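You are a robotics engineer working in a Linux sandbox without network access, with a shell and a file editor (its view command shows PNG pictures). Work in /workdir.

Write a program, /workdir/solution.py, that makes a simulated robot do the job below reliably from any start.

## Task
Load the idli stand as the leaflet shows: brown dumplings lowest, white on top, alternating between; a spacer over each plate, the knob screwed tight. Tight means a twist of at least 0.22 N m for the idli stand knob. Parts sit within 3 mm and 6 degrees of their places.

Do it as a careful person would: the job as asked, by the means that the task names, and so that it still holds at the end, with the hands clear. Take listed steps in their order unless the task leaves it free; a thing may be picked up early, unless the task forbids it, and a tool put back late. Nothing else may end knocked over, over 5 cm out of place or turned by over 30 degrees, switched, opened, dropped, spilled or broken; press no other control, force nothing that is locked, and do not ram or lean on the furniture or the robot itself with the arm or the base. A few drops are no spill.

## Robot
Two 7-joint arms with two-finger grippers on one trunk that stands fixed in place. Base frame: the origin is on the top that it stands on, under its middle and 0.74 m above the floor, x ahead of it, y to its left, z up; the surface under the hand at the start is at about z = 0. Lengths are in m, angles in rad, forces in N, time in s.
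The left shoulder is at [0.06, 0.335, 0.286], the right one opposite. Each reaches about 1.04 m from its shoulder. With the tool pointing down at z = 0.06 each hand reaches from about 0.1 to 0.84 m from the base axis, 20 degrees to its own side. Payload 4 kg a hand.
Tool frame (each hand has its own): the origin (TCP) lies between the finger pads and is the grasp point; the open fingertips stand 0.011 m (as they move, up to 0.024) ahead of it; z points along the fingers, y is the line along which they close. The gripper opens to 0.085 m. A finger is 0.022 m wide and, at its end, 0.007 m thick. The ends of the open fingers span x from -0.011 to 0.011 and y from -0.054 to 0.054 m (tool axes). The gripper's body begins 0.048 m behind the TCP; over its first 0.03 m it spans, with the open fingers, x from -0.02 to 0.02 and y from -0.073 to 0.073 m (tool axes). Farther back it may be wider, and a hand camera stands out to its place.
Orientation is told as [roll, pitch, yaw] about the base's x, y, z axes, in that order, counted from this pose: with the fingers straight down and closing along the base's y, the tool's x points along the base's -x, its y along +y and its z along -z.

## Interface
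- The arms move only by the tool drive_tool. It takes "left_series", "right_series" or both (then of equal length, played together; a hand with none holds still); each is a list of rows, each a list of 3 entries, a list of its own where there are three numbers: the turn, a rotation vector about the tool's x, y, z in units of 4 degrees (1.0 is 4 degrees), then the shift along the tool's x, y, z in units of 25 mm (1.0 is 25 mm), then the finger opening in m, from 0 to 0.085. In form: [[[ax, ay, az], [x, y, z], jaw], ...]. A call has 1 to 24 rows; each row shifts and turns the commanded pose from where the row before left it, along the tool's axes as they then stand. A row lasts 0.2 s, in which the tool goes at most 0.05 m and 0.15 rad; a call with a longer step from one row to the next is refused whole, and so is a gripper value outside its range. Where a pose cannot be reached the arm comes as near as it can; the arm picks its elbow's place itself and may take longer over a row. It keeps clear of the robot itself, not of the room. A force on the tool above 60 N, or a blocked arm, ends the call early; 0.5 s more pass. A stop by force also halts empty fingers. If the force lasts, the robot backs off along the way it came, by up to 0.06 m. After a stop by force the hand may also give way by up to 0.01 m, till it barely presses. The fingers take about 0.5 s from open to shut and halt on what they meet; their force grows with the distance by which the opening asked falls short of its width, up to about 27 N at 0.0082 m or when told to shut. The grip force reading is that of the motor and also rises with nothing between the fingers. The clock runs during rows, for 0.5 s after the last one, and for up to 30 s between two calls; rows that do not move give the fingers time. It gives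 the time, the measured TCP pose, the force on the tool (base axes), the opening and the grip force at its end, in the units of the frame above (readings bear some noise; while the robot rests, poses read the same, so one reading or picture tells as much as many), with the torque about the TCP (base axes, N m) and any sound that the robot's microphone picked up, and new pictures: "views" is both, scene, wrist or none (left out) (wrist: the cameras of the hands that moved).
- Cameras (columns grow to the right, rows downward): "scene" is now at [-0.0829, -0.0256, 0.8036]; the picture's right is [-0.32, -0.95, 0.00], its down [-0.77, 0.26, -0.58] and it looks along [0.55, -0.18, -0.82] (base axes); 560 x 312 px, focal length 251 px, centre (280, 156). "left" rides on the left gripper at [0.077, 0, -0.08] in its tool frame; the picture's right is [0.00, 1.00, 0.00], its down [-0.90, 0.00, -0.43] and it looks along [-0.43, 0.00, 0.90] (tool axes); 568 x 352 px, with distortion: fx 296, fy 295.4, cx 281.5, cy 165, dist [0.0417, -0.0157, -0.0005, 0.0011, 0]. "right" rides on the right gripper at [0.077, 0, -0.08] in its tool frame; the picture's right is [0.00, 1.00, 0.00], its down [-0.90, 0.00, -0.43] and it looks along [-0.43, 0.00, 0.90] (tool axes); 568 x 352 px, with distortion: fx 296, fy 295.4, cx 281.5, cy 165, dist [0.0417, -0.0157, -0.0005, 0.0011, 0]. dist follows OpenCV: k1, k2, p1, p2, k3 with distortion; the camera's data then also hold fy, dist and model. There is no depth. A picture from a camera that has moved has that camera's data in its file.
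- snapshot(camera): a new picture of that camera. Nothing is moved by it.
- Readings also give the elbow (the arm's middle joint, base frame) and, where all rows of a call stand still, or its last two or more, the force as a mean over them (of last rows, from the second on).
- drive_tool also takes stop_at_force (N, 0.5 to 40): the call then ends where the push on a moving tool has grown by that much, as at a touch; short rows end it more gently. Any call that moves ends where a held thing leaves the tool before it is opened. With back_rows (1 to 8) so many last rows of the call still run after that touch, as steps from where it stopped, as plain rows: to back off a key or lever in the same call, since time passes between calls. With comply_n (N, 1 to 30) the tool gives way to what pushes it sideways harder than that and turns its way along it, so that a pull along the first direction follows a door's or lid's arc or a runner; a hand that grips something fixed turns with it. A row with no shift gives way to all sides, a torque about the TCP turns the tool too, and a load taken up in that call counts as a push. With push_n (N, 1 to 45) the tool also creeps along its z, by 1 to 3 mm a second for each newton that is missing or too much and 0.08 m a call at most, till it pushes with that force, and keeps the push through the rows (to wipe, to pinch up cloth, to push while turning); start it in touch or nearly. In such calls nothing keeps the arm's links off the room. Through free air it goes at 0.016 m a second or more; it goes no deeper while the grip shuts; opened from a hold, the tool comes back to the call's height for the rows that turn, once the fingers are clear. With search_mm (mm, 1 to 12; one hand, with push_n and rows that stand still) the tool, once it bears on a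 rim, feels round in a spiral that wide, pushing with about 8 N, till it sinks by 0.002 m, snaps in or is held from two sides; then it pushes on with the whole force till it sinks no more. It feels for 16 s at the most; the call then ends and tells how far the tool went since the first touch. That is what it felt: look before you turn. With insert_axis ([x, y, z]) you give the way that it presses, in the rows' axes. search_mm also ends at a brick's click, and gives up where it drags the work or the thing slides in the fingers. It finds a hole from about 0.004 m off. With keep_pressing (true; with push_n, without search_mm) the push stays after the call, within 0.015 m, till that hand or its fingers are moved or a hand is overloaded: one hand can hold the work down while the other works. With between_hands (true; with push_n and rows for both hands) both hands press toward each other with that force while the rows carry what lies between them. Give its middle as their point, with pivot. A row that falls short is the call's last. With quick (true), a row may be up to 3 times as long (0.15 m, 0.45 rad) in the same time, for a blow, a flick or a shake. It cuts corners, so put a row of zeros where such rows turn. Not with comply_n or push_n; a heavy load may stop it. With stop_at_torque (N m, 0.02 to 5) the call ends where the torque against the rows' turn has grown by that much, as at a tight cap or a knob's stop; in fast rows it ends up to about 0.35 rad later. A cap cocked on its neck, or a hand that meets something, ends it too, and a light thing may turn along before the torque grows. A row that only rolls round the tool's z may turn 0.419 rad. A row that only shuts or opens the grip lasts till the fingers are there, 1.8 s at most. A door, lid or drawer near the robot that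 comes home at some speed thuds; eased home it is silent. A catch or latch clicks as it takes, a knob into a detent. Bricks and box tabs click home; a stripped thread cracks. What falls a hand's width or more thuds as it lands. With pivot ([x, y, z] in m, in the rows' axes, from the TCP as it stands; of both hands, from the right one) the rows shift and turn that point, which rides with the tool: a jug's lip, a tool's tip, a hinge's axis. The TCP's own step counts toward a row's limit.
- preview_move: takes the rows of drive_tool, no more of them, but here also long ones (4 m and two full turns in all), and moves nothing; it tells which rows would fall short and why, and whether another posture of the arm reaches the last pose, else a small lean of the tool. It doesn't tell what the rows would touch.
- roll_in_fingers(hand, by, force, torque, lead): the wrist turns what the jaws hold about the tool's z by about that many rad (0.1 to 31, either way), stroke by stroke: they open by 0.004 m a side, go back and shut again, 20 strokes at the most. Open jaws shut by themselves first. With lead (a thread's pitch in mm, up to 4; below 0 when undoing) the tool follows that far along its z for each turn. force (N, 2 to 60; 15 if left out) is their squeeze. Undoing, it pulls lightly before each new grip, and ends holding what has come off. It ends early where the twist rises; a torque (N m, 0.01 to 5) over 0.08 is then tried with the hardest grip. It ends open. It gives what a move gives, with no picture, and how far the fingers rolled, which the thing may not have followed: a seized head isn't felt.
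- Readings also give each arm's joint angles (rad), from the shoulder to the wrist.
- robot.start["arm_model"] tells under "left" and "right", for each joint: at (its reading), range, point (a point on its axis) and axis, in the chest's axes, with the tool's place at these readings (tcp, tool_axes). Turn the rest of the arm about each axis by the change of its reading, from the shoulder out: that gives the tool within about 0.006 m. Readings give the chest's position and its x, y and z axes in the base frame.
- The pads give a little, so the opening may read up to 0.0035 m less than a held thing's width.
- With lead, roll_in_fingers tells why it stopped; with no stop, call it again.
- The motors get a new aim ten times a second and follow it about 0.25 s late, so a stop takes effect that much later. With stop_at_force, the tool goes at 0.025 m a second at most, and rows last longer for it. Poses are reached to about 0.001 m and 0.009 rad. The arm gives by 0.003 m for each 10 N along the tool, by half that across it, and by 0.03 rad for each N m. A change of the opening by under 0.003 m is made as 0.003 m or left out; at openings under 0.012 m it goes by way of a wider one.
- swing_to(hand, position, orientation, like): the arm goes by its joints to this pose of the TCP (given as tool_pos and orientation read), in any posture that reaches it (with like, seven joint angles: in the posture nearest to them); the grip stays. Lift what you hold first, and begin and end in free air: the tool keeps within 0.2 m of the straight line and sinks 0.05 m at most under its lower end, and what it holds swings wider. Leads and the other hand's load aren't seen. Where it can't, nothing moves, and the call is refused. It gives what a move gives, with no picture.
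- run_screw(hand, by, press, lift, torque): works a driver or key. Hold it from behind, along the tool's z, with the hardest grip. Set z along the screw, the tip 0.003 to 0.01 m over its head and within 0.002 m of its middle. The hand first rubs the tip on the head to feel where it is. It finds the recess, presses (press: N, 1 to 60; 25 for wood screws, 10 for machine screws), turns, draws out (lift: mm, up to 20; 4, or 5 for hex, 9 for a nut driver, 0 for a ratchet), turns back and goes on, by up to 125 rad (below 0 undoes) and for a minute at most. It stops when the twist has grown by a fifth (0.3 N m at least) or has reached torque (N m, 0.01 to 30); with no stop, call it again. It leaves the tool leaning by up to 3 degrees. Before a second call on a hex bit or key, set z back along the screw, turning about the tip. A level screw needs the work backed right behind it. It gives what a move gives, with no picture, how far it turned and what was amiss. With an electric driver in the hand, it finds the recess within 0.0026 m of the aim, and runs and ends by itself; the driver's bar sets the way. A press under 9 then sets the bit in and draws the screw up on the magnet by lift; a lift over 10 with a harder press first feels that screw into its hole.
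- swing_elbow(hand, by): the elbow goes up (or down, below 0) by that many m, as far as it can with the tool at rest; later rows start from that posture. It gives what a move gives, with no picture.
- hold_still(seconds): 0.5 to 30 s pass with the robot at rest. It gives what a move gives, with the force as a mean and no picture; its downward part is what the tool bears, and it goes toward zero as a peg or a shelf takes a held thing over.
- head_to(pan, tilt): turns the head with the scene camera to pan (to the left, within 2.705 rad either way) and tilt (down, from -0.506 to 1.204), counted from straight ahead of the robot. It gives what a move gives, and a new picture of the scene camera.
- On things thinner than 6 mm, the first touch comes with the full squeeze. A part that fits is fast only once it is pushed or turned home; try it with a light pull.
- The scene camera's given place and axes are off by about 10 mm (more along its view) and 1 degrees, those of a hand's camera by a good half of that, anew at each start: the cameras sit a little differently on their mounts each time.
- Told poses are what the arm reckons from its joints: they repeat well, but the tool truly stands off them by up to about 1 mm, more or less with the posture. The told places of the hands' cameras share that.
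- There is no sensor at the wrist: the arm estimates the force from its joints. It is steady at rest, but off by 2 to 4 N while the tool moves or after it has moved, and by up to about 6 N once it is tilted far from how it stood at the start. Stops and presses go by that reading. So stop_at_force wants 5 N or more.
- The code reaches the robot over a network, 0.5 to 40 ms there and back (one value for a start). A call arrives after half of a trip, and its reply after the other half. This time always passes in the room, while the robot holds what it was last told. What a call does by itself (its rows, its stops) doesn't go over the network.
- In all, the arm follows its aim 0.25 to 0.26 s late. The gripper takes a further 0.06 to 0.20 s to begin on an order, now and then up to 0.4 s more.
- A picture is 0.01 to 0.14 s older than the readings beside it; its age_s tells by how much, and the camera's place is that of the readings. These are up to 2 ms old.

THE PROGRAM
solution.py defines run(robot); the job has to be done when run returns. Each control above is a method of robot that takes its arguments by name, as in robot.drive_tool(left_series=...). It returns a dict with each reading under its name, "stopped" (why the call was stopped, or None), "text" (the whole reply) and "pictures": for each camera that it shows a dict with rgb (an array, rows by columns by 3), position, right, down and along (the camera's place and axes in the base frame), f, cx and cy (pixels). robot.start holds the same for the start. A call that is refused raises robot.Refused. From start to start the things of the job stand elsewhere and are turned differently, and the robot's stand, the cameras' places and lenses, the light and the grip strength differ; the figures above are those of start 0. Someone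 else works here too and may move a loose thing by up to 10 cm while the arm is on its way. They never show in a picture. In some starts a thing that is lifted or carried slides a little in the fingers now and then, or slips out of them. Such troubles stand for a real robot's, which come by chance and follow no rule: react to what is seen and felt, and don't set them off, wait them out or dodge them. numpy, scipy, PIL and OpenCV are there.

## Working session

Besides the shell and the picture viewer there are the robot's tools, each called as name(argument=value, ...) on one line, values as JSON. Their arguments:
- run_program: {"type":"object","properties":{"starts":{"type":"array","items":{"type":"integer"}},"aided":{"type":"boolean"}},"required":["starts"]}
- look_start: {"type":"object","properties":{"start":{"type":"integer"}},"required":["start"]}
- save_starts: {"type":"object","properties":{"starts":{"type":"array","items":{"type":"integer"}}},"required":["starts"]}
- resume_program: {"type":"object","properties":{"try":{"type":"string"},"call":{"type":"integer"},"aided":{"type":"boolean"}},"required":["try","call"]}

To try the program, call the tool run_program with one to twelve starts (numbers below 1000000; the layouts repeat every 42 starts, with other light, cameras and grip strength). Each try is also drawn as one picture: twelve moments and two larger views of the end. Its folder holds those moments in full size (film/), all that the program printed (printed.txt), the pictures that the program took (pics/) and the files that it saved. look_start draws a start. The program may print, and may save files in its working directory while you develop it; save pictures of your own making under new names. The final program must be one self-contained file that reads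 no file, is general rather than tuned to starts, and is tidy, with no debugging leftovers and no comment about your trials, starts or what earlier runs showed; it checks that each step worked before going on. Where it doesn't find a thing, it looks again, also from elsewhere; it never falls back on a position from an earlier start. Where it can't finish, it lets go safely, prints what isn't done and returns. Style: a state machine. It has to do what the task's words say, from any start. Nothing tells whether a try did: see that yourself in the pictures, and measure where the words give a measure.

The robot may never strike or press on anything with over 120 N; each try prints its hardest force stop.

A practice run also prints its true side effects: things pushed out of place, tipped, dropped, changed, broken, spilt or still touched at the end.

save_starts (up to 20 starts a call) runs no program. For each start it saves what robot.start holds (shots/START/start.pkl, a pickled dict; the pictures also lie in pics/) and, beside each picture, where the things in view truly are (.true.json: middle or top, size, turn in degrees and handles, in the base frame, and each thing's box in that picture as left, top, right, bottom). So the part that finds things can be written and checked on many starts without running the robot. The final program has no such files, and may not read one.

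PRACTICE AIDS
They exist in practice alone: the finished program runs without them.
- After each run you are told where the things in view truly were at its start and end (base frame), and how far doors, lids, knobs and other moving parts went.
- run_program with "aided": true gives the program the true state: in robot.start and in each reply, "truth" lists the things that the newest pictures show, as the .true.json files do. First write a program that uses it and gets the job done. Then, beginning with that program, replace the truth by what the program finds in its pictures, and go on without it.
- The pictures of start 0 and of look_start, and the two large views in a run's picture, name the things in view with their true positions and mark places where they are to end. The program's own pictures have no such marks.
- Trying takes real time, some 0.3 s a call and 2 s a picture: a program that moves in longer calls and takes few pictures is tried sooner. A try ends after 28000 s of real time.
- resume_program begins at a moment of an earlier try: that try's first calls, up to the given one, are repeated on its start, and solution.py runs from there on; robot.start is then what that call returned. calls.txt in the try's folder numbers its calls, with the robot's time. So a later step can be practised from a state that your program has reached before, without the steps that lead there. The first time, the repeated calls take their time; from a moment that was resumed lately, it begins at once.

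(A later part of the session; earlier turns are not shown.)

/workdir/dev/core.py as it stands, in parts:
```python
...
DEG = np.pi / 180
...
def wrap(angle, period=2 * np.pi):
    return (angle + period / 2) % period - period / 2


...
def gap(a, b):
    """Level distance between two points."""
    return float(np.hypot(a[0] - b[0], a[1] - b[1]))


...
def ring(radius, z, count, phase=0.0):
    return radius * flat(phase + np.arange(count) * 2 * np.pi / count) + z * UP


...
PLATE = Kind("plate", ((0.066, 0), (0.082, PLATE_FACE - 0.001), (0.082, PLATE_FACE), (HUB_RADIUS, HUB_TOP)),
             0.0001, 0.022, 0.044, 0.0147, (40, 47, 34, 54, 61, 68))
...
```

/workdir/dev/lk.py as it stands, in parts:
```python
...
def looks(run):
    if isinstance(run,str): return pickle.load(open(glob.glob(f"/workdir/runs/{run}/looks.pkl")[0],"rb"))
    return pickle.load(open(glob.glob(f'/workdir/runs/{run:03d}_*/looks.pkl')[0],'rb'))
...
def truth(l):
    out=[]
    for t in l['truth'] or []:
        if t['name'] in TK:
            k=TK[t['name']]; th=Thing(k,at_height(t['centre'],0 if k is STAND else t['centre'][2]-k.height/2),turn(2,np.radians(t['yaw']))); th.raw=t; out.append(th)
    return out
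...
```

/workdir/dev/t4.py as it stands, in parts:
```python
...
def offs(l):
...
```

```bash
cd /workdir; cat src/g_plan.py src/h_world.py
```

```text
# ---------------------------------------------------------------- obstacles and planning

LINK_PADDING = 0.015        # by how much the links' balls are wider than the links


class Obstacles:
    """The table's top, upright cylinders, convex solids and balls."""

    def __init__(self):
        self.posts, self.solids, self.balls = [], [], []

    def add_solid(self, patch, faces, margin):
        """A convex solid from (outward normal, point on the face) pairs in a patch's frame."""
        normals = np.array([np.divide(n, np.linalg.norm(n)) for n, _ in faces]) @ turn(2, patch.heading).T
        points = patch.world([point for _, point in faces])
        self.solids.append((normals, (normals * points).sum(1) + margin))

    def add_box(self, patch, top, margin, lean=0.0, bottom=-1.0):
        """A box over a patch; its face on the -y side leans back by `lean` over its height."""
        x, y = patch.size / 2
        self.add_solid(patch, [((1, 0, 0), (x, 0, 0)), ((-1, 0, 0), (-x, 0, 0)),
                               ((0, 1, 0), (0, y, 0)), ((0, -top, lean), (0, -y, 0)),
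                               ((0, 0, 1), (0, 0, top)), ((0, 0, -1), (0, 0, bottom))], margin)

    def clearance(self, balls, posts=()):
        """The least distance of any of the balls (..., n, 4) from the obstacles and further posts."""
        balls = np.asarray(balls, np.float32)
        x, y, z = balls[..., 0], balls[..., 1], balls[..., 2]
        least = z.copy()
        for px, py, radius, top in np.array(self.posts + list(posts), np.float32).reshape(-1, 4):
            aside, above = np.hypot(x - px, y - py) - radius, z - top
            outside = np.hypot(np.maximum(aside, 0), np.maximum(above, 0))
            least = np.minimum(least, outside + np.minimum(np.maximum(aside, above), 0))
        for normals, offsets in self.solids:
            least = np.minimum(least, np.max([balls[..., :3] @ n - d for n, d in zip(normals, offsets)], 0))
        for bx, by, bz, radius in np.array(self.balls, np.float32).reshape(-1, 4):
            least = np.minimum(least, np.sqrt((x - bx) ** 2 + (y - by) ** 2 + (z - bz) ** 2) - radius)
        return np.nan_to_num((least - balls[..., 3]).min(-1), nan=-1.0)


def own_column(arm):
    """The arm's fixed lower part, which its hand has to keep off."""
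    return [(*arm.shoulder[:2], 0.060, 0.20), (*arm.shoulder[:2], 0.066, arm.shoulder[2] + 0.06)]


def arm_clearance(arm, obstacles, joints, hand):
    position, axes, elbow, wrist = arm.forward(joints)
    return np.minimum(obstacles.clearance(arm.link_balls(elbow, wrist)) + LINK_PADDING,
                      obstacles.clearance(carried(hand, position, axes), own_column(arm)))


@dataclass
class Postures:
    """For each of some tool paths and each wrist branch, the best way for an arm to follow it."""
    cost: np.ndarray        # (paths, 2); inf where there is none
    joints: np.ndarray      # (paths, 2, 7) at the last point of the path


def postures(arm, obstacles, points, axes, hand, room=0.002):
    """Rates straight tool paths, given as points (paths, n, 3) with fixed tool axes (paths, 3, 3)."""
    twists, flips = np.array([0, 0.35, -0.35, 0.7, -0.7, 1.1, -1.1]), np.array([1, -1])
    joints = arm.inverse(points[:, None, None], axes[:, None, None, None],
                         twists[:, None], flips[:, None, None])
    slack = arm.slack(joints).min(-1)
    with np.errstate(invalid="ignore"):
        jump = np.abs(np.diff(joints, axis=-2)).max((-1, -2), initial=0)
        fine = (slack > 0.1) & (jump < 0.8)
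    cost = np.full(fine.shape, np.inf)
    paths = np.flatnonzero(fine.any((1, 2)))
    if len(paths):
        spare = np.full(len(points), -1.0)
        spare[paths] = obstacles.clearance(carried(hand, points[paths], axes[paths, None]),
                                           own_column(arm)).min(-1)
        fine &= (spare > room)[:, None, None]
        path, _, twist = np.nonzero(fine)
        good = joints[fine]
        links = obstacles.clearance(arm.link_balls(*arm.forward(good)[2:])).min(-1, initial=1)

        def short(value, enough):
            return np.maximum(0, 1 - value / enough) ** 2

        cost[fine] = np.where(links < 0.005, np.inf, (
            3 * short(slack[fine], 0.5) + 3 * short(good[..., 3].min(-1), 0.8)
            + 2 * short(np.abs(good[..., 5]).min(-1), 0.45) + 3 * short(spare[path], 0.015)
            + 3 * short(np.pi - np.abs(good[..., 0]).max(-1), 1.4) + 2 * short(links, 0.06)
            + 0.4 * twists[twist] ** 2 + 0.5 * jump[fine]))
    best = cost.argmin(-1)[..., None]
    return Postures(np.take_along_axis(cost, best, -1)[..., 0],
                    np.take_along_axis(joints[..., -1, :], best[..., None], -2)[..., 0, :])


def finite(costs):
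    """Costs in which those of impossible postures are infinite, rather than undefined."""
    return np.where(np.isnan(costs), np.inf, costs)


def travel_cost(a, b):
    """A measure for the swing between two sets of joint angles."""
    return np.sqrt((((a - b) * [1.5, 1.5, 1.2, 1.0, 0.7, 0.7, 0.4]) ** 2).sum(-1))


def joint_line(a, b, step=0.035):
    return np.linspace(a, b, 2 + int(travel_cost(a, b) / step))


def route(arm, obstacles, start, goal, hand, upright=None):
    """Joint angles to swing through from start to goal, or None.

    With `upright`, a direction in the tool frame, that direction is kept pointing roughly up.
    """
    ends = arm_clearance(arm, obstacles, np.array([start, goal]), hand)

    def passable(joints):
        need = np.minimum(margin, np.minimum(ends[0] - 0.002 + 0.04 * travel_cost(joints, start),
                                             ends[1] - 0.002 + 0.04 * travel_cost(joints, goal)))
        fine = arm_clearance(arm, obstacles, joints, hand) > need
        return fine if upright is None else fine & ((arm.forward(joints)[1] @ upright)[:, 2] > np.cos(tilt))

    def joined(a, b):
        line = joint_line(a, b)[1:]
        return passable(line[::6]).all() and passable(line).all()

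    def raised(joints):
        position, axes = arm.forward(joints)[:2]
        inward = np.r_[(arm.shoulder - position)[:2], 0]
        shifts = np.array([rise * UP + share * inward for rise in (0.06, 0.13, 0.22) for share in (0, 0.2, -0.2)])
        return arm.inverse(position + shifts, axes, joints[2] * arm.sign[2], np.sign(joints[5]))

    random = np.random.default_rng(0)
    for tilt, margin, count, spread in ((20 * DEG, 0.022, 150, 0.25), (45 * DEG, 0.018, 300, 0.5),
                                        (np.pi, 0.014, 500, 0.9)):
        if not passable(np.array([start, goal])).all():
            continue
        between = start + random.random((count, 1)) * (goal - start) + random.normal(0, spread, (count, 7))
        nodes = np.vstack([raised(start), raised(goal), between])
        nodes = nodes[arm.slack(nodes) > 0.1]
        nodes = np.vstack([start, goal, nodes[passable(nodes)][:70]])
        lengths = travel_cost(nodes[:, None], nodes[None]) + 0.3
        checked = set()
        for _ in range(250):
            distance, before = dijkstra(lengths, indices=1, return_predecessors=True)
            if not np.isfinite(distance[0]):
                break
            path = [0]
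            while path[-1] != 1:
                path.append(before[path[-1]])
            for a, b in zip(path, path[1:]):
                if (a, b) not in checked and not joined(nodes[a], nodes[b]):
                    lengths[a, b] = lengths[b, a] = np.inf
                    break
                checked.add((a, b))
            else:
                return [stop for a, b in zip(path, path[1:]) for stop in short_swings(arm, nodes[a], nodes[b])]
    return None


def short_swings(arm, a, b):
    """Splits a swing until the tool stays close to the straight line in each part."""
    path = arm.forward(np.linspace(a, b, 11))[0]
    stray = np.linalg.norm(path - np.linspace(path[0], path[-1], 11), axis=1).max()
    sag = min(path[0, 2], path[-1, 2]) - path[:, 2].min()
    if stray < 0.11 and sag < 0.03 and np.abs(a - b).max() < 2.6:
        return [b]
    return short_swings(arm, a, (a + b) / 2) + short_swings(arm, (a + b) / 2, b)


# ---------------------------------------------------------------- what stands where

HEADINGS = np.arange(36) * 10 * DEG
TRUNK_FOOT, TRUNK_NECK = (0.0, 0.0, 0.056, 0.05), (0.0, 0.0, 0.046, 0.10)
TRUNK_BRACKET = Patch(np.array([-0.028, 0.0, 0.0]), 0.0, np.array([0.208, 0.064]))
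BRACKET_BOTTOM, BRACKET_TOP = 0.08, 0.114
MAST_AT, MAST_SLOPE, MAST_RADIUS = 0.031, -0.258, 0.026     # its middle is at x = MAST_AT + MAST_SLOPE * z
HEAD = (-0.11, 0.0, 0.80, 0.14)
CAMERA = np.array([0.077, 0.0, -0.08])
BETWEEN_FINGERS = turn(1, -21 * DEG) @ UP       # lines of sight in the tool frame
PAST_LOAD = [turn(1, -9 * DEG) @ turn(0, side * 30 * DEG) @ UP for side in (-1, 1)]
PLUMB_WAY = 0.03                                # so much of the way down to a part is always plumb
TIPPING = (-42 * DEG, 66 * DEG)                 # the widest leans near the table
SUPPLY = {PLATE: 3, SPACER: 3, KNOB: 1, BROWN: 6, WHITE: 6}


def opposite(side):
    return SIDES[1 - SIDES.index(side)]


@dataclass
class Transfer:
    """One way to take a part and put it somewhere else."""
    cost: float
    side: str
    part: Thing
    goal: Thing
    pick_heading: float
    pick_lean: float
    place_lean: float
    pick_joints: np.ndarray
    place_joints: np.ndarray


class World:
    """The program's picture of the table, and the planning that rests on it."""

    def __init__(self, arms):
        self.arms = arms
        self.table = self.leaflet = self.tray = self.stand = None
        self.loose = []         # parts that lie about
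        self.stack = []         # parts that are on the stand
        self.parked = {}        # side: joint angles at which that arm waits
        self.fallen = False     # whether a part may have fallen
        self.mirages = []       # what looked like a fallen part, and was none

    def things(self):
        return self.loose + self.stack + ([self.stand] if self.stand else [])

    def mounted(self):
        """The stand and all that is on it, in its place or not."""
        return [self.stand, *self.stack, *filter(self.on_stand, self.loose)] if self.stand else []

    def top(self):
        """The highest plate on the stand, or the bare stand."""
        return next((part for part in reversed(self.mounted()) if part.kind is PLATE), self.stand)

    def lacking(self, kind):
        return SUPPLY[kind] - sum(part.kind is kind for part in self.loose + self.stack)

    def on_stand(self, part):
        return part.kind is not STAND and part.bottom > 0.015

    def plate_under(self, part):
        """The plate that a small part lies on or over, or None."""
        plates = [plate for plate in [self.top()] + self.loose if plate and plate.kind is PLATE and part.kind.rests]
        return next((plate for plate in plates
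                     if gap(part.middle, plate.at) < PLATE.radius - 0.006 and part.middle[2] > plate.at[2]), None)

    def overhung(self, part):
        """Whether a part lies so close to the stand that it could not be lifted past the plates."""
        return (self.top().kind is PLATE and part is not self.stand and not self.on_stand(part)
                and gap(part.middle, self.stand.at) < PLATE.radius + part.kind.radius)

    def ground(self, point):
        """The height of the table or the tray at a point."""
        return TRAY_FLOOR if point is not None and self.tray and self.tray.inset(point) > 0 else 0.0

    def floor(self, part):
        """The height of what a fallen part would lie on."""
        plate = self.plate_under(part)
        if plate is None:
            return self.ground(part.middle)
        in_well = min(gap(part.middle, well_of(plate, index)) for index in range(4)) < 0.012
        return plate.at[2] + (WELL_FLOOR if in_well else PLATE_FACE)

    def deck(self, part):
        """The height that the fingers stay above beside a part."""
        if part.kind is STAND:
            return max(other.at[2] + other.kind.height for other in self.mounted()) + 0.0015
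        plate = self.plate_under(part)
        return (plate.at[2] + PLATE_FACE if plate else part.bottom) + 0.0025

    # ------------------------------------------------------------ keeping up to date

    def discover_stand(self, view):
        """Takes the best sighting of a bare stand, if it is plain enough not to be a half-hidden plate."""
        plates = [part for part in self.loose if part.kind is PLATE]
        sightings = [s for s in spot(view, STAND, lambda _: 0.0) if s.shown > 0.7 and self.table.inset(s.thing.at) > 0
                     and all(gap(s.thing.at, plate.at) > PLATE.radius for plate in plates)]
        sighting = max(sightings, key=lambda s: s.shown * s.support, default=None)
        self.stand = sighting and sighting.thing
        return sighting

    def follow_stand(self, view, new_plate=None, slack=0.0):
        """Finds the stand, its top plate or one just put on; the stack follows a shift of more than `slack`."""
        top = new_plate or self.top()
        if top is None:
            return self.discover_stand(view)
        sighting = find_near(view, top, STACKED if top.kind is PLATE else STANDING, lambda s: in_place(s, top),
                             [part for part in self.loose if part.kind is PLATE and not self.on_stand(part)])
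        if sighting is None:
            return None
        if gap(sighting.thing.at, top.at) >= (slack if view.trusted and sighting.shown > 0.5 else 0.012):
            self.shift_stand(top.at, sighting.thing.at,
                             sighting.thing.yaw - top.yaw if sighting.holes and not new_plate else 0.0)
        return sighting

    def shift_stand(self, old, new, angle=0.0):
        """Takes the stand and all that is on it from one point to another, turning it about that point."""
        old, new, spin = at_height(old, 0), at_height(new, 0), turn(2, angle)
        for part in self.mounted():
            part.at, part.axes = new + spin @ (part.at - old), spin @ part.axes

    def observe(self, view):
        """Brings everything up to date with a picture taken by an empty hand."""
        x, y = self.leaflet.size / 2 + 0.004
        view.cover(self.leaflet.world([(a, b, z) for a in np.linspace(-x, x, 9) for b, z in (
            (-y, 0), (y, 0), (LEAFLET_LEAN / 2 - y, LEAFLET_HEIGHT / 2), (LEAFLET_LEAN - y, LEAFLET_HEIGHT))]))
        sighting = self.follow_stand(view)
        if self.stand:
            cover_rod(view, self.stand)
            if sighting and self.top().kind is PLATE:
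                self.find_fallen(view, self.top())
            for part in self.stack + [self.stand]:
                view.cover(part.place(part.skin(24)))
        missed = [part for part in self.loose if not self.refit(view, part) and plainly_shows(view, part)]
        for kind, count in SUPPLY.items():
            if sum(part.kind is kind for part in self.stack) < count:
                self.loose += [Thing(kind, s.thing.at, s.thing.axes, self.fallen and bool(kind.rests))
< truncated lines 308-335 >
....origin - part.at) @ UP
                and all(gap(part.middle, other.middle) > 0.024 for other in known))

    def find_fallen(self, view, plate=None):
        """Notes missing parts however they lie: on the given plate of the stand, or else round the stand."""
        for kind in SUPPLY:
            if not (self.fallen and kind.rests and self.lacking(kind) > 0):
                continue
            z = plate.at[2] + WELL_FLOOR if plate else 0.0
            wells = [view.project(well_of(plate, index) + kind.waist * UP) for index in range(4 if plate else 0)]
            for pixel in blobs(view, kind, z) + [pixel for pixel in wells if coloured_like(view, kind, pixel, z)]:
                floor = self.floor(resting(kind, view.onto([pixel], z + kind.waist)[0], z))
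                guess = resting(kind, view.onto([pixel], floor + kind.waist)[0], floor)
                part = abs(floor - z) < 0.015 and self.is_new(view, guess) and attitude([view], guess)
                if part and self.is_new(view, part):
                    self.loose.append(Thing(kind, at_height(part.middle, floor), doubt=True))

    # ------------------------------------------------------------ obstacles

    def obstacles(self, other_arm=None, without=()):
        """Everything but the given things; `other_arm` is the (side, joints) of the resting arm."""
        found = Obstacles()
        found.posts += [TRUNK_FOOT, TRUNK_NECK]
        found.balls.append(HEAD)
        found.add_box(TRUNK_BRACKET, BRACKET_TOP, 0.0, bottom=BRACKET_BOTTOM)
        found.add_solid(Patch(np.zeros(3), 0.0, np.zeros(2)), [
            (normal, (MAST_AT, 0, 0)) for normal in ((1, 0, -MAST_SLOPE), (-1, 0, MAST_SLOPE), (0, 1, 0), (0, -1, 0))],
            MAST_RADIUS)
        shoulders = self.table.local([arm.shoulder for arm in self.arms.values()])
        for normal, edge in (((0, 1, 0), self.table.size[1] / 2 - 0.01), ((1, 0, 0), self.table.size[0] / 2 + 0.02),
                             ((-1, 0, 0), self.table.size[0] / 2 + 0.02)):
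            wall = np.multiply(normal, max(edge, (shoulders @ normal).max() + 0.11))
            found.add_solid(self.table, [(np.negative(normal), wall)], 0.0)
        found.add_box(self.leaflet, LEAFLET_HEIGHT, 0.006 if self.stand else 0.025, LEAFLET_LEAN)
        if self.stand is None:
            found.add_box(self.table, ROD_TOP, 0.0)
        if self.tray:
            found.add_box(self.tray, TRAY_FLOOR, 0.0)
            for axis in (0, 1):
                for sign in (-1, 1):
                    size, middle = self.tray.size.copy(), np.zeros(3)
                    size[axis], middle[axis] = 0.008, sign * (size[axis] / 2 - 0.004)
                    found.add_box(Patch(self.tray.world(middle), self.tray.heading, size), TRAY_RIM, 0.0)
        for thing in self.things():
            if thing not in without:
                found.posts += thing.posts()
        if other_arm:
            arm = self.arms[other_arm[0]]
            found.posts += own_column(arm)
            position, axes, elbow, wrist = arm.forward(other_arm[1])
            coarse = np.array([(0.01, 0, z, 0.085) for z in (-0.04, -0.11, -0.18, -0.25)])
            found.balls += list(np.vstack([arm.link_balls(elbow, wrist), carried(coarse, position, axes)])
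                                + [0, 0, 0, 0.02])
        return found

    def around(self, side, without=()):
        """The obstacles for one arm while the other one is parked."""
        other = opposite(side)
        return self.obstacles((other, self.parked[other]), without)

    def choose_parking(self):
        """Folds each arm high over its base, turned as far outward as the walls allow."""
        obstacles = self.obstacles()
        for side, arm in self.arms.items():
            outward = np.sign(arm.shoulder[1]) * np.arange(-0.3, 1.21, 0.1)
            joints = np.array([(pan, lift, 0, 1.55 - lift, 0, 1.6, 0)
                               for pan in outward for lift in (-0.15, 0.05, -0.35)]) * arm.sign
            room = arm_clearance(arm, obstacles, joints, hand_balls(0.085))
            away = joints[:, 0] * arm.sign[0] * np.sign(arm.shoulder[1])
            self.parked[side] = joints[np.argmax(np.minimum(room, 0.08) + 0.02 * away - 0.01 * joints[:, 1])]

    def free_spots(self, part, near, count):
        """Some places with room for this part, the nearest to a point first; for a dumpling, the tray's first."""
        points = level_grid(near, 0.6, 0.025).reshape(-1, 3)
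        radius = part.kind.radius + 0.05
        obstacles = self.obstacles(without=[part])
        obstacles.posts += [post for arm in self.arms.values() for post in own_column(arm)]
        obstacles.posts.append((*self.stand.at[:2], PLATE.radius + 0.06, ROD_TOP))
        rims = points[:, None] + np.vstack([ring(radius - 0.01, 0.012, 16), ring(radius / 2, 0.012, 8)])
        free = obstacles.clearance(np.concatenate([rims, np.full(rims.shape[:2] + (1,), 0.01)], -1)) > 0
        free &= self.table.inset(points) > radius + 0.03
        others = np.array([thing.middle for thing in self.things() if thing is not part])
        on_tray = (self.tray.inset(points) > 0.035) & (part.kind in DUMPLINGS) & (
            np.linalg.norm((points[:, None] - others)[..., :2], axis=-1).min(1) > 0.055)
        points[on_tray, 2] = TRAY_FLOOR
        order = np.argsort(np.linalg.norm(points - at_height(near, 0), axis=1) - on_tray)
        spots = []
        for point in points[order[(free | on_tray)[order]]]:
            if len(spots) < count and all(gap(point, other) > 0.06 for other in spots):
                spots.append(point)
        return spots

    # ------------------------------------------------------------ planning

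    def viewpoints(self, side, point, distance, leans, sight=BETWEEN_FINGERS, balls=None):
        """(cost, joints) of the postures from which a hand's camera has a point on a given line of sight."""
        options, obstacles = [], self.around(side)
        for lean in np.multiply(leans, DEG):
            axes = tool_axes(HEADINGS, lean)
            positions = point - axes @ (CAMERA + distance * sight)
            rated = postures(self.arms[side], obstacles, positions[:, None], axes,
                             hand_balls(0.085) if balls is None else balls, room=0.025)
            slant = np.arccos(np.clip(-UP @ axes[0] @ sight, -1, 1))
            options += [(cost + 2 * slant, joints) for cost, joints
                        in zip(rated.cost.ravel(), rated.joints.reshape(-1, 7)) if np.isfinite(cost)]
        return options

    def in_sight(self, side, joints, part):
        """Whether nothing stands between a part and a hand's camera in this posture."""
        position, axes = self.arms[side].forward(joints)[:2]
        line = np.linspace(part.middle, position + axes @ CAMERA, 20)[3:]
        return self.obstacles(without=[part]).clearance(np.c_[line, np.full(len(line), 0.008)]) > 0

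    def hover(self, part):
        """From the grip on a part to where the hand stands first: above it, and clear of the trunk's bracket."""
        if self.on_stand(part):
            return max(ROD_TOP + 0.025 - part.at[2], 0.07) * UP
        return 0.09 * UP + 0.05 * flat(bearing((0, 0), part.at)) * (TRUNK_BRACKET.inset(part.at) > -0.045)

    def grip(self, part, heading, lean):
        """Where the TCP goes to hold a part: a toppled one by its middle, and clear of what it lies on."""
        kind = part.kind
        if part.upset:
            point = part.middle - tool_axes(heading, lean)[..., 2] * (fingertip(kind.width) - 0.3 * kind.radius)
        else:
            point = part.at + grip_offset(kind, heading, lean)
        point[..., 2] = np.maximum(point[..., 2], self.deck(part) + finger_drop(kind, lean))
        return point

    def approaches(self, side, part, lean, headings, obstacles):
        """Rates the ways down to the grip on a part."""
        rises = np.vstack([np.zeros(3), np.linspace(PLUMB_WAY * UP, self.hover(part), 4)])
        return postures(self.arms[side], obstacles, self.grip(part, headings, lean)[:, None] + rises,
                        tool_axes(headings, lean), hand_balls(part.kind.clear))

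    def keyed(self, goal):
        """Whether it matters how the part is turned at this goal."""
        return goal.kind is PLATE and self.on_stand(goal) and goal.at[2] > COLLAR_TOP + TIER / 2

    def has_room_at(self, point):
        """Whether the stand, as far as it is loaded, could be put at this point."""
        radius = PLATE.radius if self.stack else STAND.radius
        return (self.tray.inset(point) < -STAND.radius - 0.006 and self.leaflet.inset(point) < -PLATE.radius
                and self.table.inset(point) > PLATE.radius
                and all(gap(point, part.middle) > radius + part.kind.radius + 0.004 for part in self.loose))

    def stand_can_go(self, shift):
        """Whether there is room for the stand after this shift, and on its way there."""
        length = np.linalg.norm(shift)
        return all(self.has_room_at(self.stand.at + shift * way / length)
                   for way in [*np.arange(0.05, length, 0.02), length])

    def within_reach(self, goal):
        """Whether a hand could get at a goal on the stand, were the stand's load not in its way."""
        return any(self.approaches(side, goal, lean, HEADINGS[::2], self.around(side, self.mounted())).cost.min() < 7
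                   for lean in np.multiply(goal.kind.leans, DEG) for side in SIDES)

    def can_build_at(self, point, ease):
        """Whether a hand could stand plumb over a stand at this point, to screw the knob on."""
        knob = Thing(KNOB, at_height(point, ROD_TOP))
        return any(self.approaches(side, knob, 0.0, HEADINGS[::3], self.around(side, self.mounted())).cost.min() < ease
                   for side in SIDES)

    def stays_in_reach(self, part):
        """Whether a part could still be taken with all plates on the stand."""
        if gap(part.at, self.stand.at) > 0.17:
            return True
        for side in SIDES:
            obstacles = self.around(side, [part])
            obstacles.posts.append((*self.stand.at[:2], PLATE.radius, ROD_TOP - 0.015))
            for lean in np.multiply(part.kind.leans[:1 if part.kind is KNOB else 4], DEG):
                if self.approaches(side, part, lean, HEADINGS, obstacles).cost.min() < 3:
                    return True
        return False

    def transfers(self, part, goal, joints, without=()):
        """The ways to bring a part to a goal, the best first; `joints` is how the arms stand."""
        if self.overhung(part):
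            return []
        options = []
        shift = goal.yaw - part.yaw if self.keyed(goal) else 0.0
        leans = (0,) if part.kind is KNOB and self.on_stand(goal) else part.kind.leans
        for side in SIDES:
            obstacles = self.around(side, [part, *without])
            for rank, lean in enumerate(np.multiply(leans, DEG)):
                if options and 0.25 * rank > min(option.cost for option in options):
                    break
                pick = self.approaches(side, part, lean, HEADINGS, obstacles)
                if not np.isfinite(pick.cost).any():
                    continue
                place = self.approaches(side, goal, lean, HEADINGS + shift, obstacles)
                first, second = pick.joints.reshape(-1, 7), place.joints.reshape(-1, 7)
                total = (0.25 * rank + pick.cost.reshape(-1, 1) + place.cost.reshape(1, -1)
                         + 0.1 * travel_cost(first, joints[side])[:, None]
                         + 0.3 * travel_cost(first[:, None], second[None]))
                total = finite(total)
                steps = np.arange(len(first)) // 2
                if self.keyed(goal):
                    total[(steps[:, None] - steps) % (len(HEADINGS) // 4) != 0] = np.inf
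                if part.kind is STAND:      # it is moved in a straight line, without a turn
                    total[~np.eye(len(total), dtype=bool)] = np.inf
                for i in np.argsort(total.min(1))[:3]:
                    j = total[i].argmin()
                    if np.isfinite(total[i, j]):
                        options.append(Transfer(total[i, j], side, part, goal, HEADINGS[steps[i]],
                                                lean, lean, first[i], second[j]))
        return sorted(options, key=attrgetter("cost"))

    def turnings(self, part, joints):
        """The ways to put a toppled part on a free spot, the best first.

        Where the fingers can shut across its axis, the wrist tips it toward upright on the way.
        """
        if self.overhung(part):
            return []
        options, pointing = [], bearing((0, 0), part.axes[:, 2])
        goals = [Thing(part.kind, point, doubt=True) for point in self.free_spots(part, part.middle, 14)]
        skews = np.array([0, -15, 15, -35, 35, -55, 55, -72, 72, 90]) * DEG
        tips = part.tilt * ((np.abs(skews) < 40 * DEG) | (part.tilt > 150 * DEG))
        for side in SIDES:
            obstacles, picks = self.around(side, [part]), []
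            for way, lean in product((1, -1), np.linspace(*TIPPING, 10)):
                headings = pointing + skews + np.pi * (way < 0)
                rated = self.approaches(side, part, lean, headings, obstacles)
                after = np.clip(lean + way * tips, *TIPPING)
                costs = rated.cost + (4 * np.maximum(part.tilt - np.abs(after - lean) - 10 * DEG, 0)
                                      + 3 * np.sin(part.tilt) * np.abs(skews))[:, None]
                i, flip = np.unravel_index(costs.argmin(), costs.shape)
                if np.isfinite(costs[i, flip]):
                    picks.append((costs[i, flip], headings[i], lean, after[i], rated.joints[i, flip]))
            for (cost, heading, lean, after, first), goal in product(sorted(picks, key=itemgetter(0))[:4], goals):
                rated = self.approaches(side, goal, after, HEADINGS[::2], obstacles)
                total = finite(rated.cost + 0.3 * travel_cost(rated.joints, first))
                if np.isfinite(total.min()):
                    whole = cost + total.min() + 0.1 * travel_cost(first, joints[side])
                    options.append(Transfer(whole, side, part, goal, heading, lean, after,
                                            first, rated.joints.reshape(-1, 7)[total.argmin()]))
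        return sorted(options, key=attrgetter("cost"))


def cover_rod(view, stand):
    view.cover(stand.place(np.vstack([ring(ROD_RADIUS + 0.001, z, 12) for z in (COLLAR_TOP, ROD_TOP)])))


def plainly_shows(view, part):
    """Whether a picture would have to show the part if it were there."""
    shown = view.shows(view.project(part.place(1.15 * part.skin(12)))).mean()
    return (view.scale_at(part.middle) > 650 and (view.origin - part.middle) @ UP > gap(view.origin, part.at)
            and shown > (0.7 if part.kind is PLATE else 0.9))
```

```bash
cd /workdir/dev; cat t4.py; cat t5.py; for s in 111 112; do echo == $s; grep -n "stroke\|^screw\|^tighten\|^review\|   rev " ../runs/069_start$s/log.txt | tail -32 | cut -c1-170; done
```

```text
from lk import *
import os
def offs(l):
    T=truth(l); out={}
    for d in T:
        if d.kind not in DUMPLINGS or d.at[2]<0.015: continue
        P=[p for p in T if p.kind is PLATE and abs(p.at[2]+0.002-d.at[2])<0.005]
        if P:
            p=P[0]; o=(d.at-p.at)@p.axes; k=int(np.arctan2(o[1],o[0])%(2*np.pi)//(np.pi/2)); w=ring(WELL_CIRCLE,0,4,np.pi/4)[k]
            out[(round((d.at[2]-0.024)/0.044),k)]=(o-w)[:2]*1e3
    return out
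for d in sorted(glob.glob(f'/workdir/runs/{sys.argv[1]}*')):
    ls=looks(os.path.basename(d)); pre={}; post={}
    for l in ls:
        if l['done']==18 and l['state'] in('screw','tighten'): break
        for k,v in offs(l).items(): pre.setdefault(k,[]).append(v)
    for l in ls:
        if l['done']==19 or l['done']==18 and l['state']=='check':
            for k,v in offs(l).items(): post.setdefault(k,[]).append(v)
    print(d[-8:],' '.join(f"{k[0]}:{np.hypot(*np.mean(pre[k][-4:],0)):.1f}>{np.hypot(*post[k][-1]):.1f}({np.hypot(*(post[k][-1]-np.mean(pre[k][-4:],0))):.1f})" for k in sorted(post) if k in pre))
import sys; RUN=sys.argv[1]; sys.argv[1]='zzz'
from t4 import *
ls=looks(RUN)
for i,l in enumerate(ls):
    if l['done']<18 or l['state']=='calibrate': continue
    T=truth(l); o=offs(l)
    print(i,l['state'][:6],[(t.kind.name[:2],*mm(t.at).astype(int).tolist(),int(t.raw['yaw']),t.raw['tilt']) for t in T if t.kind in(STAND,PLATE) and (t.kind is STAND or t.at[2]>0.1)],' '.join(f"{k[0]}{k[1]}:{o[k][0]:.1f},{o[k][1]:.1f}" for k in sorted(o)))
== 111
65:review [206] looks 40-40 t389 r338 
124:   rev 65 brown 0.5 sup 1.00 shown 1.00 True TRUE 1.0 tilt 0
125:   rev 65 white 0.8 sup 1.00 shown 1.00 True TRUE 1.1 tilt 0
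126:   rev 65 brown 1.1 sup 1.00 shown 1.00 True TRUE 1.0 tilt 0
127:   rev 65 white 0.7 sup 1.00 shown 1.00 True TRUE 2.0 tilt 0
128:review [396] looks 65-65 t655 r545 
175:   rev 90 white 0.6 sup 1.00 shown 1.00 True 
176:   rev 90 white 0.9 sup 1.00 shown 1.00 True 
177:   rev 90 white 0.7 sup 1.00 shown 1.00 True 
178:   rev 90 white 1.2 sup 1.00 shown 1.00 True TRUE 1.6 tilt 0
179:review [521] looks 90-90 t847 r690 
186:screw [534] looks 93-93 t886 r722 2nd top err [ 1.2 -0.8 -0. ] yaw0.1 tilt0/0
188:   stroke 3.86 of 5.11 step 0.30 False z 190.0 -> 189.7 F -15.7 -> -12.4 Tz 0.09 0.0353 38.8
190:   stroke 3.26 of 4.58 step 0.30 False z 188.8 -> 188.4 F -15.0 -> -14.7 Tz 0.03 0.0356 38.6
192:   stroke 3.38 of 4.53 step 0.30 False z 189.4 -> 189.0 F -15.6 -> -15.3 Tz 0.02 0.0356 38.7
194:   stroke 3.36 of 4.66 step 0.30 False z 189.0 -> 188.6 F -16.0 -> -11.8 Tz 0.25 0.0356 39.1
196:   stroke 3.09 of 4.48 step 0.30 False z 189.0 -> 188.8 F -14.8 -> -13.7 Tz 0.20 0.0356 38.4
198:   stroke 3.15 of 4.48 step 0.30 False z 188.8 -> 188.4 F -14.6 -> -13.4 Tz 0.15 0.0356 38.7
200:   stroke 3.12 of 4.43 step 0.30 False z 189.2 -> 188.8 F -15.5 -> -12.8 Tz 0.15 0.0356 38.3
202:   stroke 3.13 of 4.50 step 0.30 False z 190.1 -> 189.8 F -15.5 -> -13.1 Tz 0.31 0.0356 38.8
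205:   stroke 0.07 of 4.49 step 0.30 True z 188.2 -> 188.4 F -15.1 -> -0.7 Tz -0.01 0.0356 38.8
208:   stroke 0.03 of 1.80 step 0.09 True z 188.4 -> 188.3 F -15.1 -> -0.9 Tz -0.01 0.0356 38.5
209:tighten [547] looks 94-93 t1029 r832 
212:   rev 95 white 1.2 sup 1.00 shown 1.00 True 
213:   rev 95 white 0.7 sup 1.00 shown 1.00 True 
214:   rev 95 white 0.8 sup 1.00 shown 0.65 True 
215:   rev 95 white 0.9 sup 1.00 shown 0.85 True TRUE 0.6 tilt 0
216:   rev 96 white 1.1 sup 1.00 shown 1.00 True 
217:   rev 96 white 0.3 sup 0.96 shown 1.00 True 
218:   rev 96 white 0.5 sup 1.00 shown 0.77 True 
219:   rev 96 white 0.5 sup 0.94 shown 0.73 True TRUE 0.6 tilt 0
220:review [631] looks 95-96 t1038 r838 
== 112
223:   rev 121 white 0.4 sup 1.00 shown 1.00 True 
224:review [549] looks 121-121 t956 r750 
287:   rev 155 white 0.6 sup 0.96 shown 1.00 True TRUE 0.2 tilt 0
288:   rev 155 white 1.2 sup 0.98 shown 1.00 True 
289:   rev 155 white 0.7 sup 1.00 shown 1.00 True TRUE 0.8 tilt 0
290:   rev 155 white 1.2 sup 1.00 shown 1.00 True 
291:review [720] looks 155-155 t1235 r917 
298:screw [734] looks 158-158 t1276 r948 2nd top err [ 2.3 -0.4 -0. ] yaw0.8 tilt0/0
300:   stroke 3.79 of 5.09 step 0.30 False z 190.0 -> 188.9 F -14.9 -> -12.4 Tz -0.09 0.0357 41.3
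302:   stroke 3.49 of 4.56 step 0.30 False z 188.9 -> 187.9 F -15.4 -> -12.4 Tz 0.01 0.0351 41.4
304:   stroke 3.39 of 4.69 step 0.30 False z 188.9 -> 188.0 F -15.0 -> -13.7 Tz 0.08 0.0357 42.1
306:   stroke 3.31 of 4.53 step 0.30 False z 188.9 -> 187.9 F -14.5 -> -11.8 Tz 0.09 0.0357 41.7
308:   stroke 3.37 of 4.61 step 0.30 False z 189.1 -> 188.2 F -16.0 -> -13.3 Tz 0.02 0.0357 42.1
310:   stroke 3.51 of 4.64 step 0.30 False z 189.3 -> 188.2 F -14.8 -> -13.6 Tz -0.02 0.0357 41.5
312:   stroke 3.49 of 4.64 step 0.30 False z 189.9 -> 189.0 F -14.5 -> -13.2 Tz 0.10 0.0357 41.7
314:   stroke 3.35 of 4.63 step 0.30 False z 189.4 -> 188.7 F -15.3 -> -11.7 Tz 0.34 0.0357 41.8
317:   stroke 3.06 of 4.63 step 0.30 True z 189.7 -> 188.8 F -13.9 -> -0.3 Tz -0.22 0.0357 42.2
320:   stroke 0.01 of 1.57 step 0.09 True z 189.1 -> 189.0 F -15.5 -> 0.3 Tz -0.08 0.0357 41.9
321:tighten [746] looks 159-158 t1433 r1097 
324:   rev 160 white 1.7 sup 0.98 shown 1.00 True 
325:   rev 160 white 1.7 sup 1.00 shown 1.00 True TRUE 1.2 tilt 0
326:   rev 160 white 1.3 sup 1.00 shown 1.00 True 
327:   rev 160 white 2.6 sup 0.89 shown 0.56 True TRUE 2.3 tilt 0
328:   rev 161 white 1.7 sup 1.00 shown 0.96 True 
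329:   rev 161 white 1.7 sup 1.00 shown 1.00 True TRUE 1.2 tilt 0
330:   rev 161 white 1.6 sup 1.00 shown 1.00 True 
331:   rev 161 white 2.0 sup 1.00 shown 0.67 True TRUE 2.3 tilt 0
332:   rev 162 white 1.6 sup 0.97 shown 0.65 True 
333:   rev 162 white 1.8 sup 1.00 shown 1.00 True TRUE 1.2 tilt 0
334:   rev 162 white 1.7 sup 1.00 shown 1.00 True 
335:   rev 162 white 1.9 sup 1.00 shown 1.00 True TRUE 2.3 tilt 0
336:review [828] looks 160-162 t1455 r1108 
```

```bash
cd /workdir/dev; ./py t5.py 069_start112 | cut -c1-330; ./py t5.py 069_start111 | cut -c1-330; sed -n 292,322p ../runs/069_start112/log.txt | cut -c1-220; sed -n 180,210p ../runs/069_start111/log.txt | cut -c1-220
```

```text
155 review [('st', 363, 85, 0, -133, 0), ('pl', 364, 85, 110, -165, 0)] 00:1.0,-0.1 01:0.1,1.0 02:-1.0,0.1 03:0.2,-0.0 10:-0.8,-1.5 11:0.1,-0.4 12:-0.1,1.0 21:0.8,-0.2 23:0.2,-0.0
156 pick [('st', 363, 85, 0, -133, 0), ('pl', 364, 85, 110, -165, 0)] 00:1.0,-0.1 01:0.1,1.0 02:-1.0,0.1 03:0.2,-0.0 10:-0.8,-1.5 11:0.1,-0.4 12:-0.1,1.0 21:0.8,-0.2 23:0.2,-0.0
157 carry [('st', 363, 85, 0, -133, 0), ('pl', 364, 85, 110, -165, 0)] 00:1.0,-0.1 01:0.1,1.0 02:-1.0,0.1 03:0.2,-0.0 10:-0.8,-1.5 11:0.1,-0.4 12:-0.1,1.0 21:0.8,-0.2 23:0.2,-0.0
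158 screw [('st', 363, 85, 0, -133, 0), ('pl', 364, 85, 110, -165, 0)] 00:1.0,-0.1 01:0.1,1.0 02:-1.0,0.1 03:0.2,-0.0 10:-0.8,-1.5 11:0.1,-0.4 12:-0.1,1.0 21:0.8,-0.2 23:0.2,-0.0
159 check [('st', 364, 86, 0, 142, 0), ('pl', 364, 86, 110, 109, 0)] 00:-0.6,1.9 01:-1.3,-1.8 02:0.6,-1.9 03:2.9,0.2 10:-0.9,0.7 11:-2.0,-0.4 12:1.8,-0.3 21:-0.1,-1.2 23:1.3,1.8
160 review [('st', 364, 86, 0, 142, 0), ('pl', 364, 86, 110, 109, 0)] 00:-0.6,1.9 01:-1.3,-1.8 02:0.6,-1.9 03:2.9,0.2 10:-0.9,0.7 11:-2.0,-0.4 12:1.8,-0.3 21:-0.1,-1.2 23:1.3,1.8
161 review [('st', 364, 86, 0, 142, 0), ('pl', 364, 86, 110, 109, 0)] 00:-0.6,1.9 01:-1.3,-1.8 02:0.6,-1.9 03:2.9,0.2 10:-0.9,0.7 11:-2.0,-0.4 12:1.8,-0.3 21:-0.1,-1.2 23:1.3,1.8
162 review [('st', 364, 86, 0, 142, 0), ('pl', 364, 86, 110, 109, 0)] 00:-0.6,1.9 01:-1.3,-1.8 02:0.6,-1.9 03:2.9,0.2 10:-0.9,0.7 11:-2.0,-0.4 12:1.8,-0.3 21:-0.1,-1.2 23:1.3,1.8
90 review [('st', 413, -44, 0, 1, 0), ('pl', 413, -44, 110, -134, 0)] 00:0.6,0.8 01:-0.1,-0.1 02:0.1,-0.1 03:0.1,0.1 10:1.0,-0.1 11:1.1,0.0 12:1.0,0.1 13:-0.1,2.0 21:-1.6,-0.1
91 pick [('st', 413, -44, 0, 1, 0), ('pl', 413, -44, 110, -134, 0)] 00:0.6,0.8 01:-0.1,-0.1 02:0.1,-0.1 03:0.1,0.1 10:1.0,-0.1 11:1.1,0.0 12:1.0,0.1 13:-0.1,2.0 21:-1.6,-0.1
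92 carry [('st', 413, -44, 0, 1, 0), ('pl', 413, -44, 110, -134, 0)] 00:0.6,0.8 01:-0.1,-0.1 02:0.1,-0.1 03:0.1,0.1 10:1.0,-0.1 11:1.1,0.0 12:1.0,0.1 13:-0.1,2.0 21:-1.6,-0.1
93 screw [('st', 413, -44, 0, 1, 0), ('pl', 413, -44, 110, -134, 0)] 00:0.6,0.8 01:-0.1,-0.1 02:0.1,-0.1 03:0.1,0.1 10:1.0,-0.1 11:1.1,0.0 12:1.0,0.1 13:-0.1,2.0 21:-1.6,-0.1
94 check [('st', 415, -44, 0, 9, 0), ('pl', 415, -44, 110, -126, 0)] 00:2.0,-0.0 01:0.4,-0.2 02:-0.8,-1.6 03:0.5,-2.8 10:0.9,-0.4 11:1.4,0.8 12:-0.1,-0.8 13:-0.2,0.1 21:-0.2,0.6
95 review [('st', 415, -44, 0, 9, 0), ('pl', 415, -44, 110, -126, 0)] 00:2.0,-0.0 01:0.4,-0.2 02:-0.8,-1.6 03:0.5,-2.8 10:0.9,-0.4 11:1.4,0.8 12:-0.1,-0.8 13:-0.2,0.1 21:-0.2,0.6
96 review [('st', 415, -44, 0, 9, 0), ('pl', 415, -44, 110, -126, 0)] 00:2.0,-0.0 01:0.4,-0.2 02:-0.8,-1.6 03:0.5,-2.8 10:0.9,-0.4 11:1.4,0.8 12:-0.1,-0.8 13:-0.2,0.1 21:-0.2,0.6
choose [722] looks 156-155 t1235 r917 #18 knob right lean 0/0 cost 1.8 from [130.2 163.8   0. ] to [362.7  85.  154. ] -> PICK
   part err n/a
   hold 0.0357 41.5
   load 157 True before n/a after n/a w 0.0357 41.9
carry [731] looks 157-157 t1255 r927 top err [-0.1  0.2 -0. ] yaw-0.3 tilt0/0
     * 741 drive_tool stopped in row 5 (right hand): the force on the tool changed by as much as   [364.5  85.5 192.2] F [3.2, 0.1, 2.9] Tz 0.02 w 0.0357 41.7
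screw [734] looks 158-158 t1276 r948 2nd top err [ 2.3 -0.4 -0. ] yaw0.8 tilt0/0
   hold 0.0357 41.7
   stroke 3.79 of 5.09 step 0.30 False z 190.0 -> 188.9 F -14.9 -> -12.4 Tz -0.09 0.0357 41.3
   hold 0.0351 41.8
   stroke 3.49 of 4.56 step 0.30 False z 188.9 -> 187.9 F -15.4 -> -12.4 Tz 0.01 0.0351 41.4
   hold 0.0357 42.0
   stroke 3.39 of 4.69 step 0.30 False z 188.9 -> 188.0 F -15.0 -> -13.7 Tz 0.08 0.0357 42.1
   hold 0.0357 42.1
   stroke 3.31 of 4.53 step 0.30 False z 188.9 -> 187.9 F -14.5 -> -11.8 Tz 0.09 0.0357 41.7
   hold 0.0357 42.2
   stroke 3.37 of 4.61 step 0.30 False z 189.1 -> 188.2 F -16.0 -> -13.3 Tz 0.02 0.0357 42.1
   hold 0.0357 41.6
   stroke 3.51 of 4.64 step 0.30 False z 189.3 -> 188.2 F -14.8 -> -13.6 Tz -0.02 0.0357 41.5
   hold 0.0357 42.0
   stroke 3.49 of 4.64 step 0.30 False z 189.9 -> 189.0 F -14.5 -> -13.2 Tz 0.10 0.0357 41.7
   hold 0.036 41.7
   stroke 3.35 of 4.63 step 0.30 False z 189.4 -> 188.7 F -15.3 -> -11.7 Tz 0.34 0.0357 41.8
   hold 0.0357 41.7
     * 816 drive_tool stopped in row 15 (right hand): the torque grew by the amount asked; the co  [364.6  85.8 188.8] F [-2.1, -0.7, 0.3] Tz -0.22 w 0.0357 42.2
   stroke 3.06 of 4.63 step 0.30 True z 189.7 -> 188.8 F -13.9 -> -0.3 Tz -0.22 0.0357 42.2
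   hold 0.0357 42.2
     * 823 drive_tool stopped in row 2 (right hand): the torque grew by the amount asked; the com  [364.   85.7 189. ] F [0.0, 0.2, -0.3] Tz -0.08 w 0.0357 41.9
   stroke 0.01 of 1.57 step 0.09 True z 189.1 -> 189.0 F -15.5 -> 0.3 Tz -0.08 0.0357 41.9
tighten [746] looks 159-158 t1433 r1097 
check [827] looks 159-159 t1433 r1098 goal-truth n/a top [-0.  0. -0.] yaw-0.5 tilt0/0
choose [523] looks 91-90 t847 r690 #18 knob left lean 0/0 cost 0.8 from [ 348.2 -257.1    0. ] to [413.1 -44.5 154. ] -> PICK
   part err n/a
   hold 0.0356 38.5
   load 92 True before n/a after n/a w 0.0356 39.0
carry [531] looks 92-92 t863 r700 top err [-0.2 -0.4 -0. ] yaw0.2 tilt0/0
     * 541 drive_tool stopped in row 5 (left hand): the force on the tool changed by as much as w  [413.5 -44.5 193.1] F [0.1, -0.3, 1.7] Tz 0.12 w 0.0356 38.3
screw [534] looks 93-93 t886 r722 2nd top err [ 1.2 -0.8 -0. ] yaw0.1 tilt0/0
   hold 0.0353 38.9
   stroke 3.86 of 5.11 step 0.30 False z 190.0 -> 189.7 F -15.7 -> -12.4 Tz 0.09 0.0353 38.8
   hold 0.0356 38.7
   stroke 3.26 of 4.58 step 0.30 False z 188.8 -> 188.4 F -15.0 -> -14.7 Tz 0.03 0.0356 38.6
   hold 0.0356 39.2
   stroke 3.38 of 4.53 step 0.30 False z 189.4 -> 189.0 F -15.6 -> -15.3 Tz 0.02 0.0356 38.7
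   hold 0.0356 39.0
   stroke 3.36 of 4.66 step 0.30 False z 189.0 -> 188.6 F -16.0 -> -11.8 Tz 0.25 0.0356 39.1
   hold 0.0356 38.1
   stroke 3.09 of 4.48 step 0.30 False z 189.0 -> 188.8 F -14.8 -> -13.7 Tz 0.20 0.0356 38.4
   hold 0.0356 38.9
   stroke 3.15 of 4.48 step 0.30 False z 188.8 -> 188.4 F -14.6 -> -13.4 Tz 0.15 0.0356 38.7
   hold 0.0356 39.1
   stroke 3.12 of 4.43 step 0.30 False z 189.2 -> 188.8 F -15.5 -> -12.8 Tz 0.15 0.0356 38.3
   hold 0.0356 39.5
   stroke 3.13 of 4.50 step 0.30 False z 190.1 -> 189.8 F -15.5 -> -13.1 Tz 0.31 0.0356 38.8
   hold 0.0356 39.3
     * 620 drive_tool stopped in row 2 (left hand): the torque grew by the amount asked; the comm  [412.6 -44.7 188.4] F [-3.1, 2.2, 0.7] Tz -0.01 w 0.0356 38.8
   stroke 0.07 of 4.49 step 0.30 True z 188.2 -> 188.4 F -15.1 -> -0.7 Tz -0.01 0.0356 38.8
   hold 0.0356 39.0
     * 626 drive_tool stopped in row 2 (left hand): the torque grew by the amount asked; the comm  [414.6 -43.9 188.3] F [-0.4, 0.9, 0.9] Tz -0.01 w 0.0356 38.5
   stroke 0.03 of 1.80 step 0.09 True z 188.4 -> 188.3 F -15.1 -> -0.9 Tz -0.01 0.0356 38.5
tighten [547] looks 94-93 t1029 r832 
check [630] looks 94-94 t1029 r833 goal-truth n/a top [ 0.4 -1.4 -0. ] yaw-0.3 tilt0/0
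```

```bash
cd /workdir/dev; cat > t6.py <<'EOF'
import sys; RUNS=sys.argv[1:]; sys.argv[1]='zzz'
from t4 import *
import re
for R in RUNS:
  for d in sorted(glob.glob(f'/workdir/runs/{R}*')):
    ls=looks(os.path.basename(d)); pre=[l for l in ls if l['done']==18 and l['state'] in('screw','carry','pick','review')]; post=[l for l in ls if l['done']==19 or l['done']==18 and l['state']=='check']
    if not pre or not post: continue
    def top(l): return next((t for t in truth(l) if t.kind is PLATE and t.at[2]>0.1),None)
    a=next(filter(None,map(top,pre[::-1]))); b=next(filter(None,map(top,post)))
    A={};B={}
    for l in pre: A.update(offs(l))
    for l in post: B.update(offs(l))
    ks=[k for k in B if k in A]; D=np.array([B[k]-A[k] for k in ks]); tang=np.array([ring(1,0,4,np.pi/4+np.pi/2)[k[1]][:2] for k in ks])
    txt=open(d+'/log.txt').read(); st=re.findall(r'stroke (\S+) of (\S+) step (\S+) (\w+) .* Tz (\S+) \S+ (\S+)',txt)
    print(d[-12:],'dyaw %4.0f shift %.1f'%(wrap(b.yaw-a.yaw,2*np.pi)/DEG,gap(a.at,b.at)*1e3),'tang %4.1f'%(D*tang).sum(1).mean(),'rms %.1f'%np.sqrt((D**2).sum(1).mean()),'max end %.1f'%max(np.hypot(*B[k]) for k in ks),'grip',st[-1][-1] if st else '',len(st),' '.join(f"{s[0]}{'!' if s[3]=='True' else ''}" for s in st[6:]))
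EOF
./py t6.py 064 069
```

```text
064_start100 dyaw    3 shift 2.0 tang  0.2 rms 1.1 max end 1.5 grip 43.9 9 3.46 0.25! 0.01!
064_start101 dyaw    0 shift 2.0 tang  0.0 rms 0.9 max end 1.8 grip 39.1 9 3.26 1.51! 0.07!
064_start102 dyaw    1 shift 1.0 tang  0.1 rms 0.8 max end 3.4 grip 27.6 8 3.18! 0.08!
064_start103 dyaw  -21 shift 2.2 tang  0.6 rms 1.0 max end 1.4 grip 40.4 9 3.32 1.10! 0.01!
064_start104 dyaw    4 shift 1.0 tang  0.0 rms 0.8 max end 2.2 grip 21.9 9 3.22 0.15! 0.11!
064_start105 dyaw    3 shift 2.8 tang  0.1 rms 1.4 max end 2.1 grip 24.2 9 3.80 2.46! 0.06!
064_start106 dyaw    1 shift 2.2 tang -0.4 rms 1.2 max end 2.5 grip 24.4 8 4.15! 0.04!
064_start107 dyaw    2 shift 1.4 tang -0.2 rms 0.8 max end 1.4 grip 38.4 9 3.66 0.28! 0.01!
/064_start96 dyaw    1 shift 1.0 tang  0.1 rms 0.8 max end 1.4 grip 35.7 8 1.28! 0.01!
/064_start97 dyaw    4 shift 1.4 tang  0.2 rms 1.0 max end 2.0 grip 29.0 9 3.50 0.92! 0.05!
/064_start98 dyaw   -4 shift 1.4 tang -0.0 rms 1.2 max end 1.9 grip 30.9 8 2.11! 0.23!
/064_start99 dyaw    1 shift 2.2 tang -0.1 rms 0.9 max end 2.4 grip 37.5 9 3.52 0.33! 0.01!
069_start108 dyaw    3 shift 0.0 tang -0.4 rms 1.2 max end 1.7 grip 30.4 8 0.93! 0.02!
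069_start109 dyaw   -5 shift 0.0 tang  0.6 rms 1.1 max end 1.8 grip 41.6 9 2.78 1.75! 0.01!
069_start110 dyaw    1 shift 0.0 tang  0.1 rms 1.3 max end 2.2 grip 43.1 9 3.47 0.78! 0.02!
069_start111 dyaw    8 shift 2.0 tang -0.8 rms 1.6 max end 2.8 grip 38.5 10 3.12 3.13 0.07! 0.03!
069_start112 dyaw  -86 shift 1.0 tang  2.1 rms 2.4 max end 2.9 grip 41.9 10 3.49 3.35 3.06! 0.01!
069_start126 dyaw   -2 shift 1.4 tang -0.0 rms 1.0 max end 1.6 grip 41.4 8 3.21! 0.02!
069_start127 dyaw    6 shift 2.0 tang -0.1 rms 1.6 max end 2.2 grip 43.9 9 3.60 0.18! 0.01!
069_start128 dyaw    4 shift 1.0 tang  0.2 rms 1.1 max end 1.5 grip 40.7 8 3.11! 0.02!
069_start129 dyaw    3 shift 1.4 tang -0.0 rms 0.8 max end 1.8 grip 27.9 8 3.37! 0.10!
069_start130 dyaw    1 shift 1.0 tang -0.0 rms 1.2 max end 2.1 grip 41.2 9 3.01 2.69! 0.02!
069_start131 dyaw    2 shift 2.0 tang -0.6 rms 1.2 max end 1.9 grip 37.1 8 2.57! 0.04!
```

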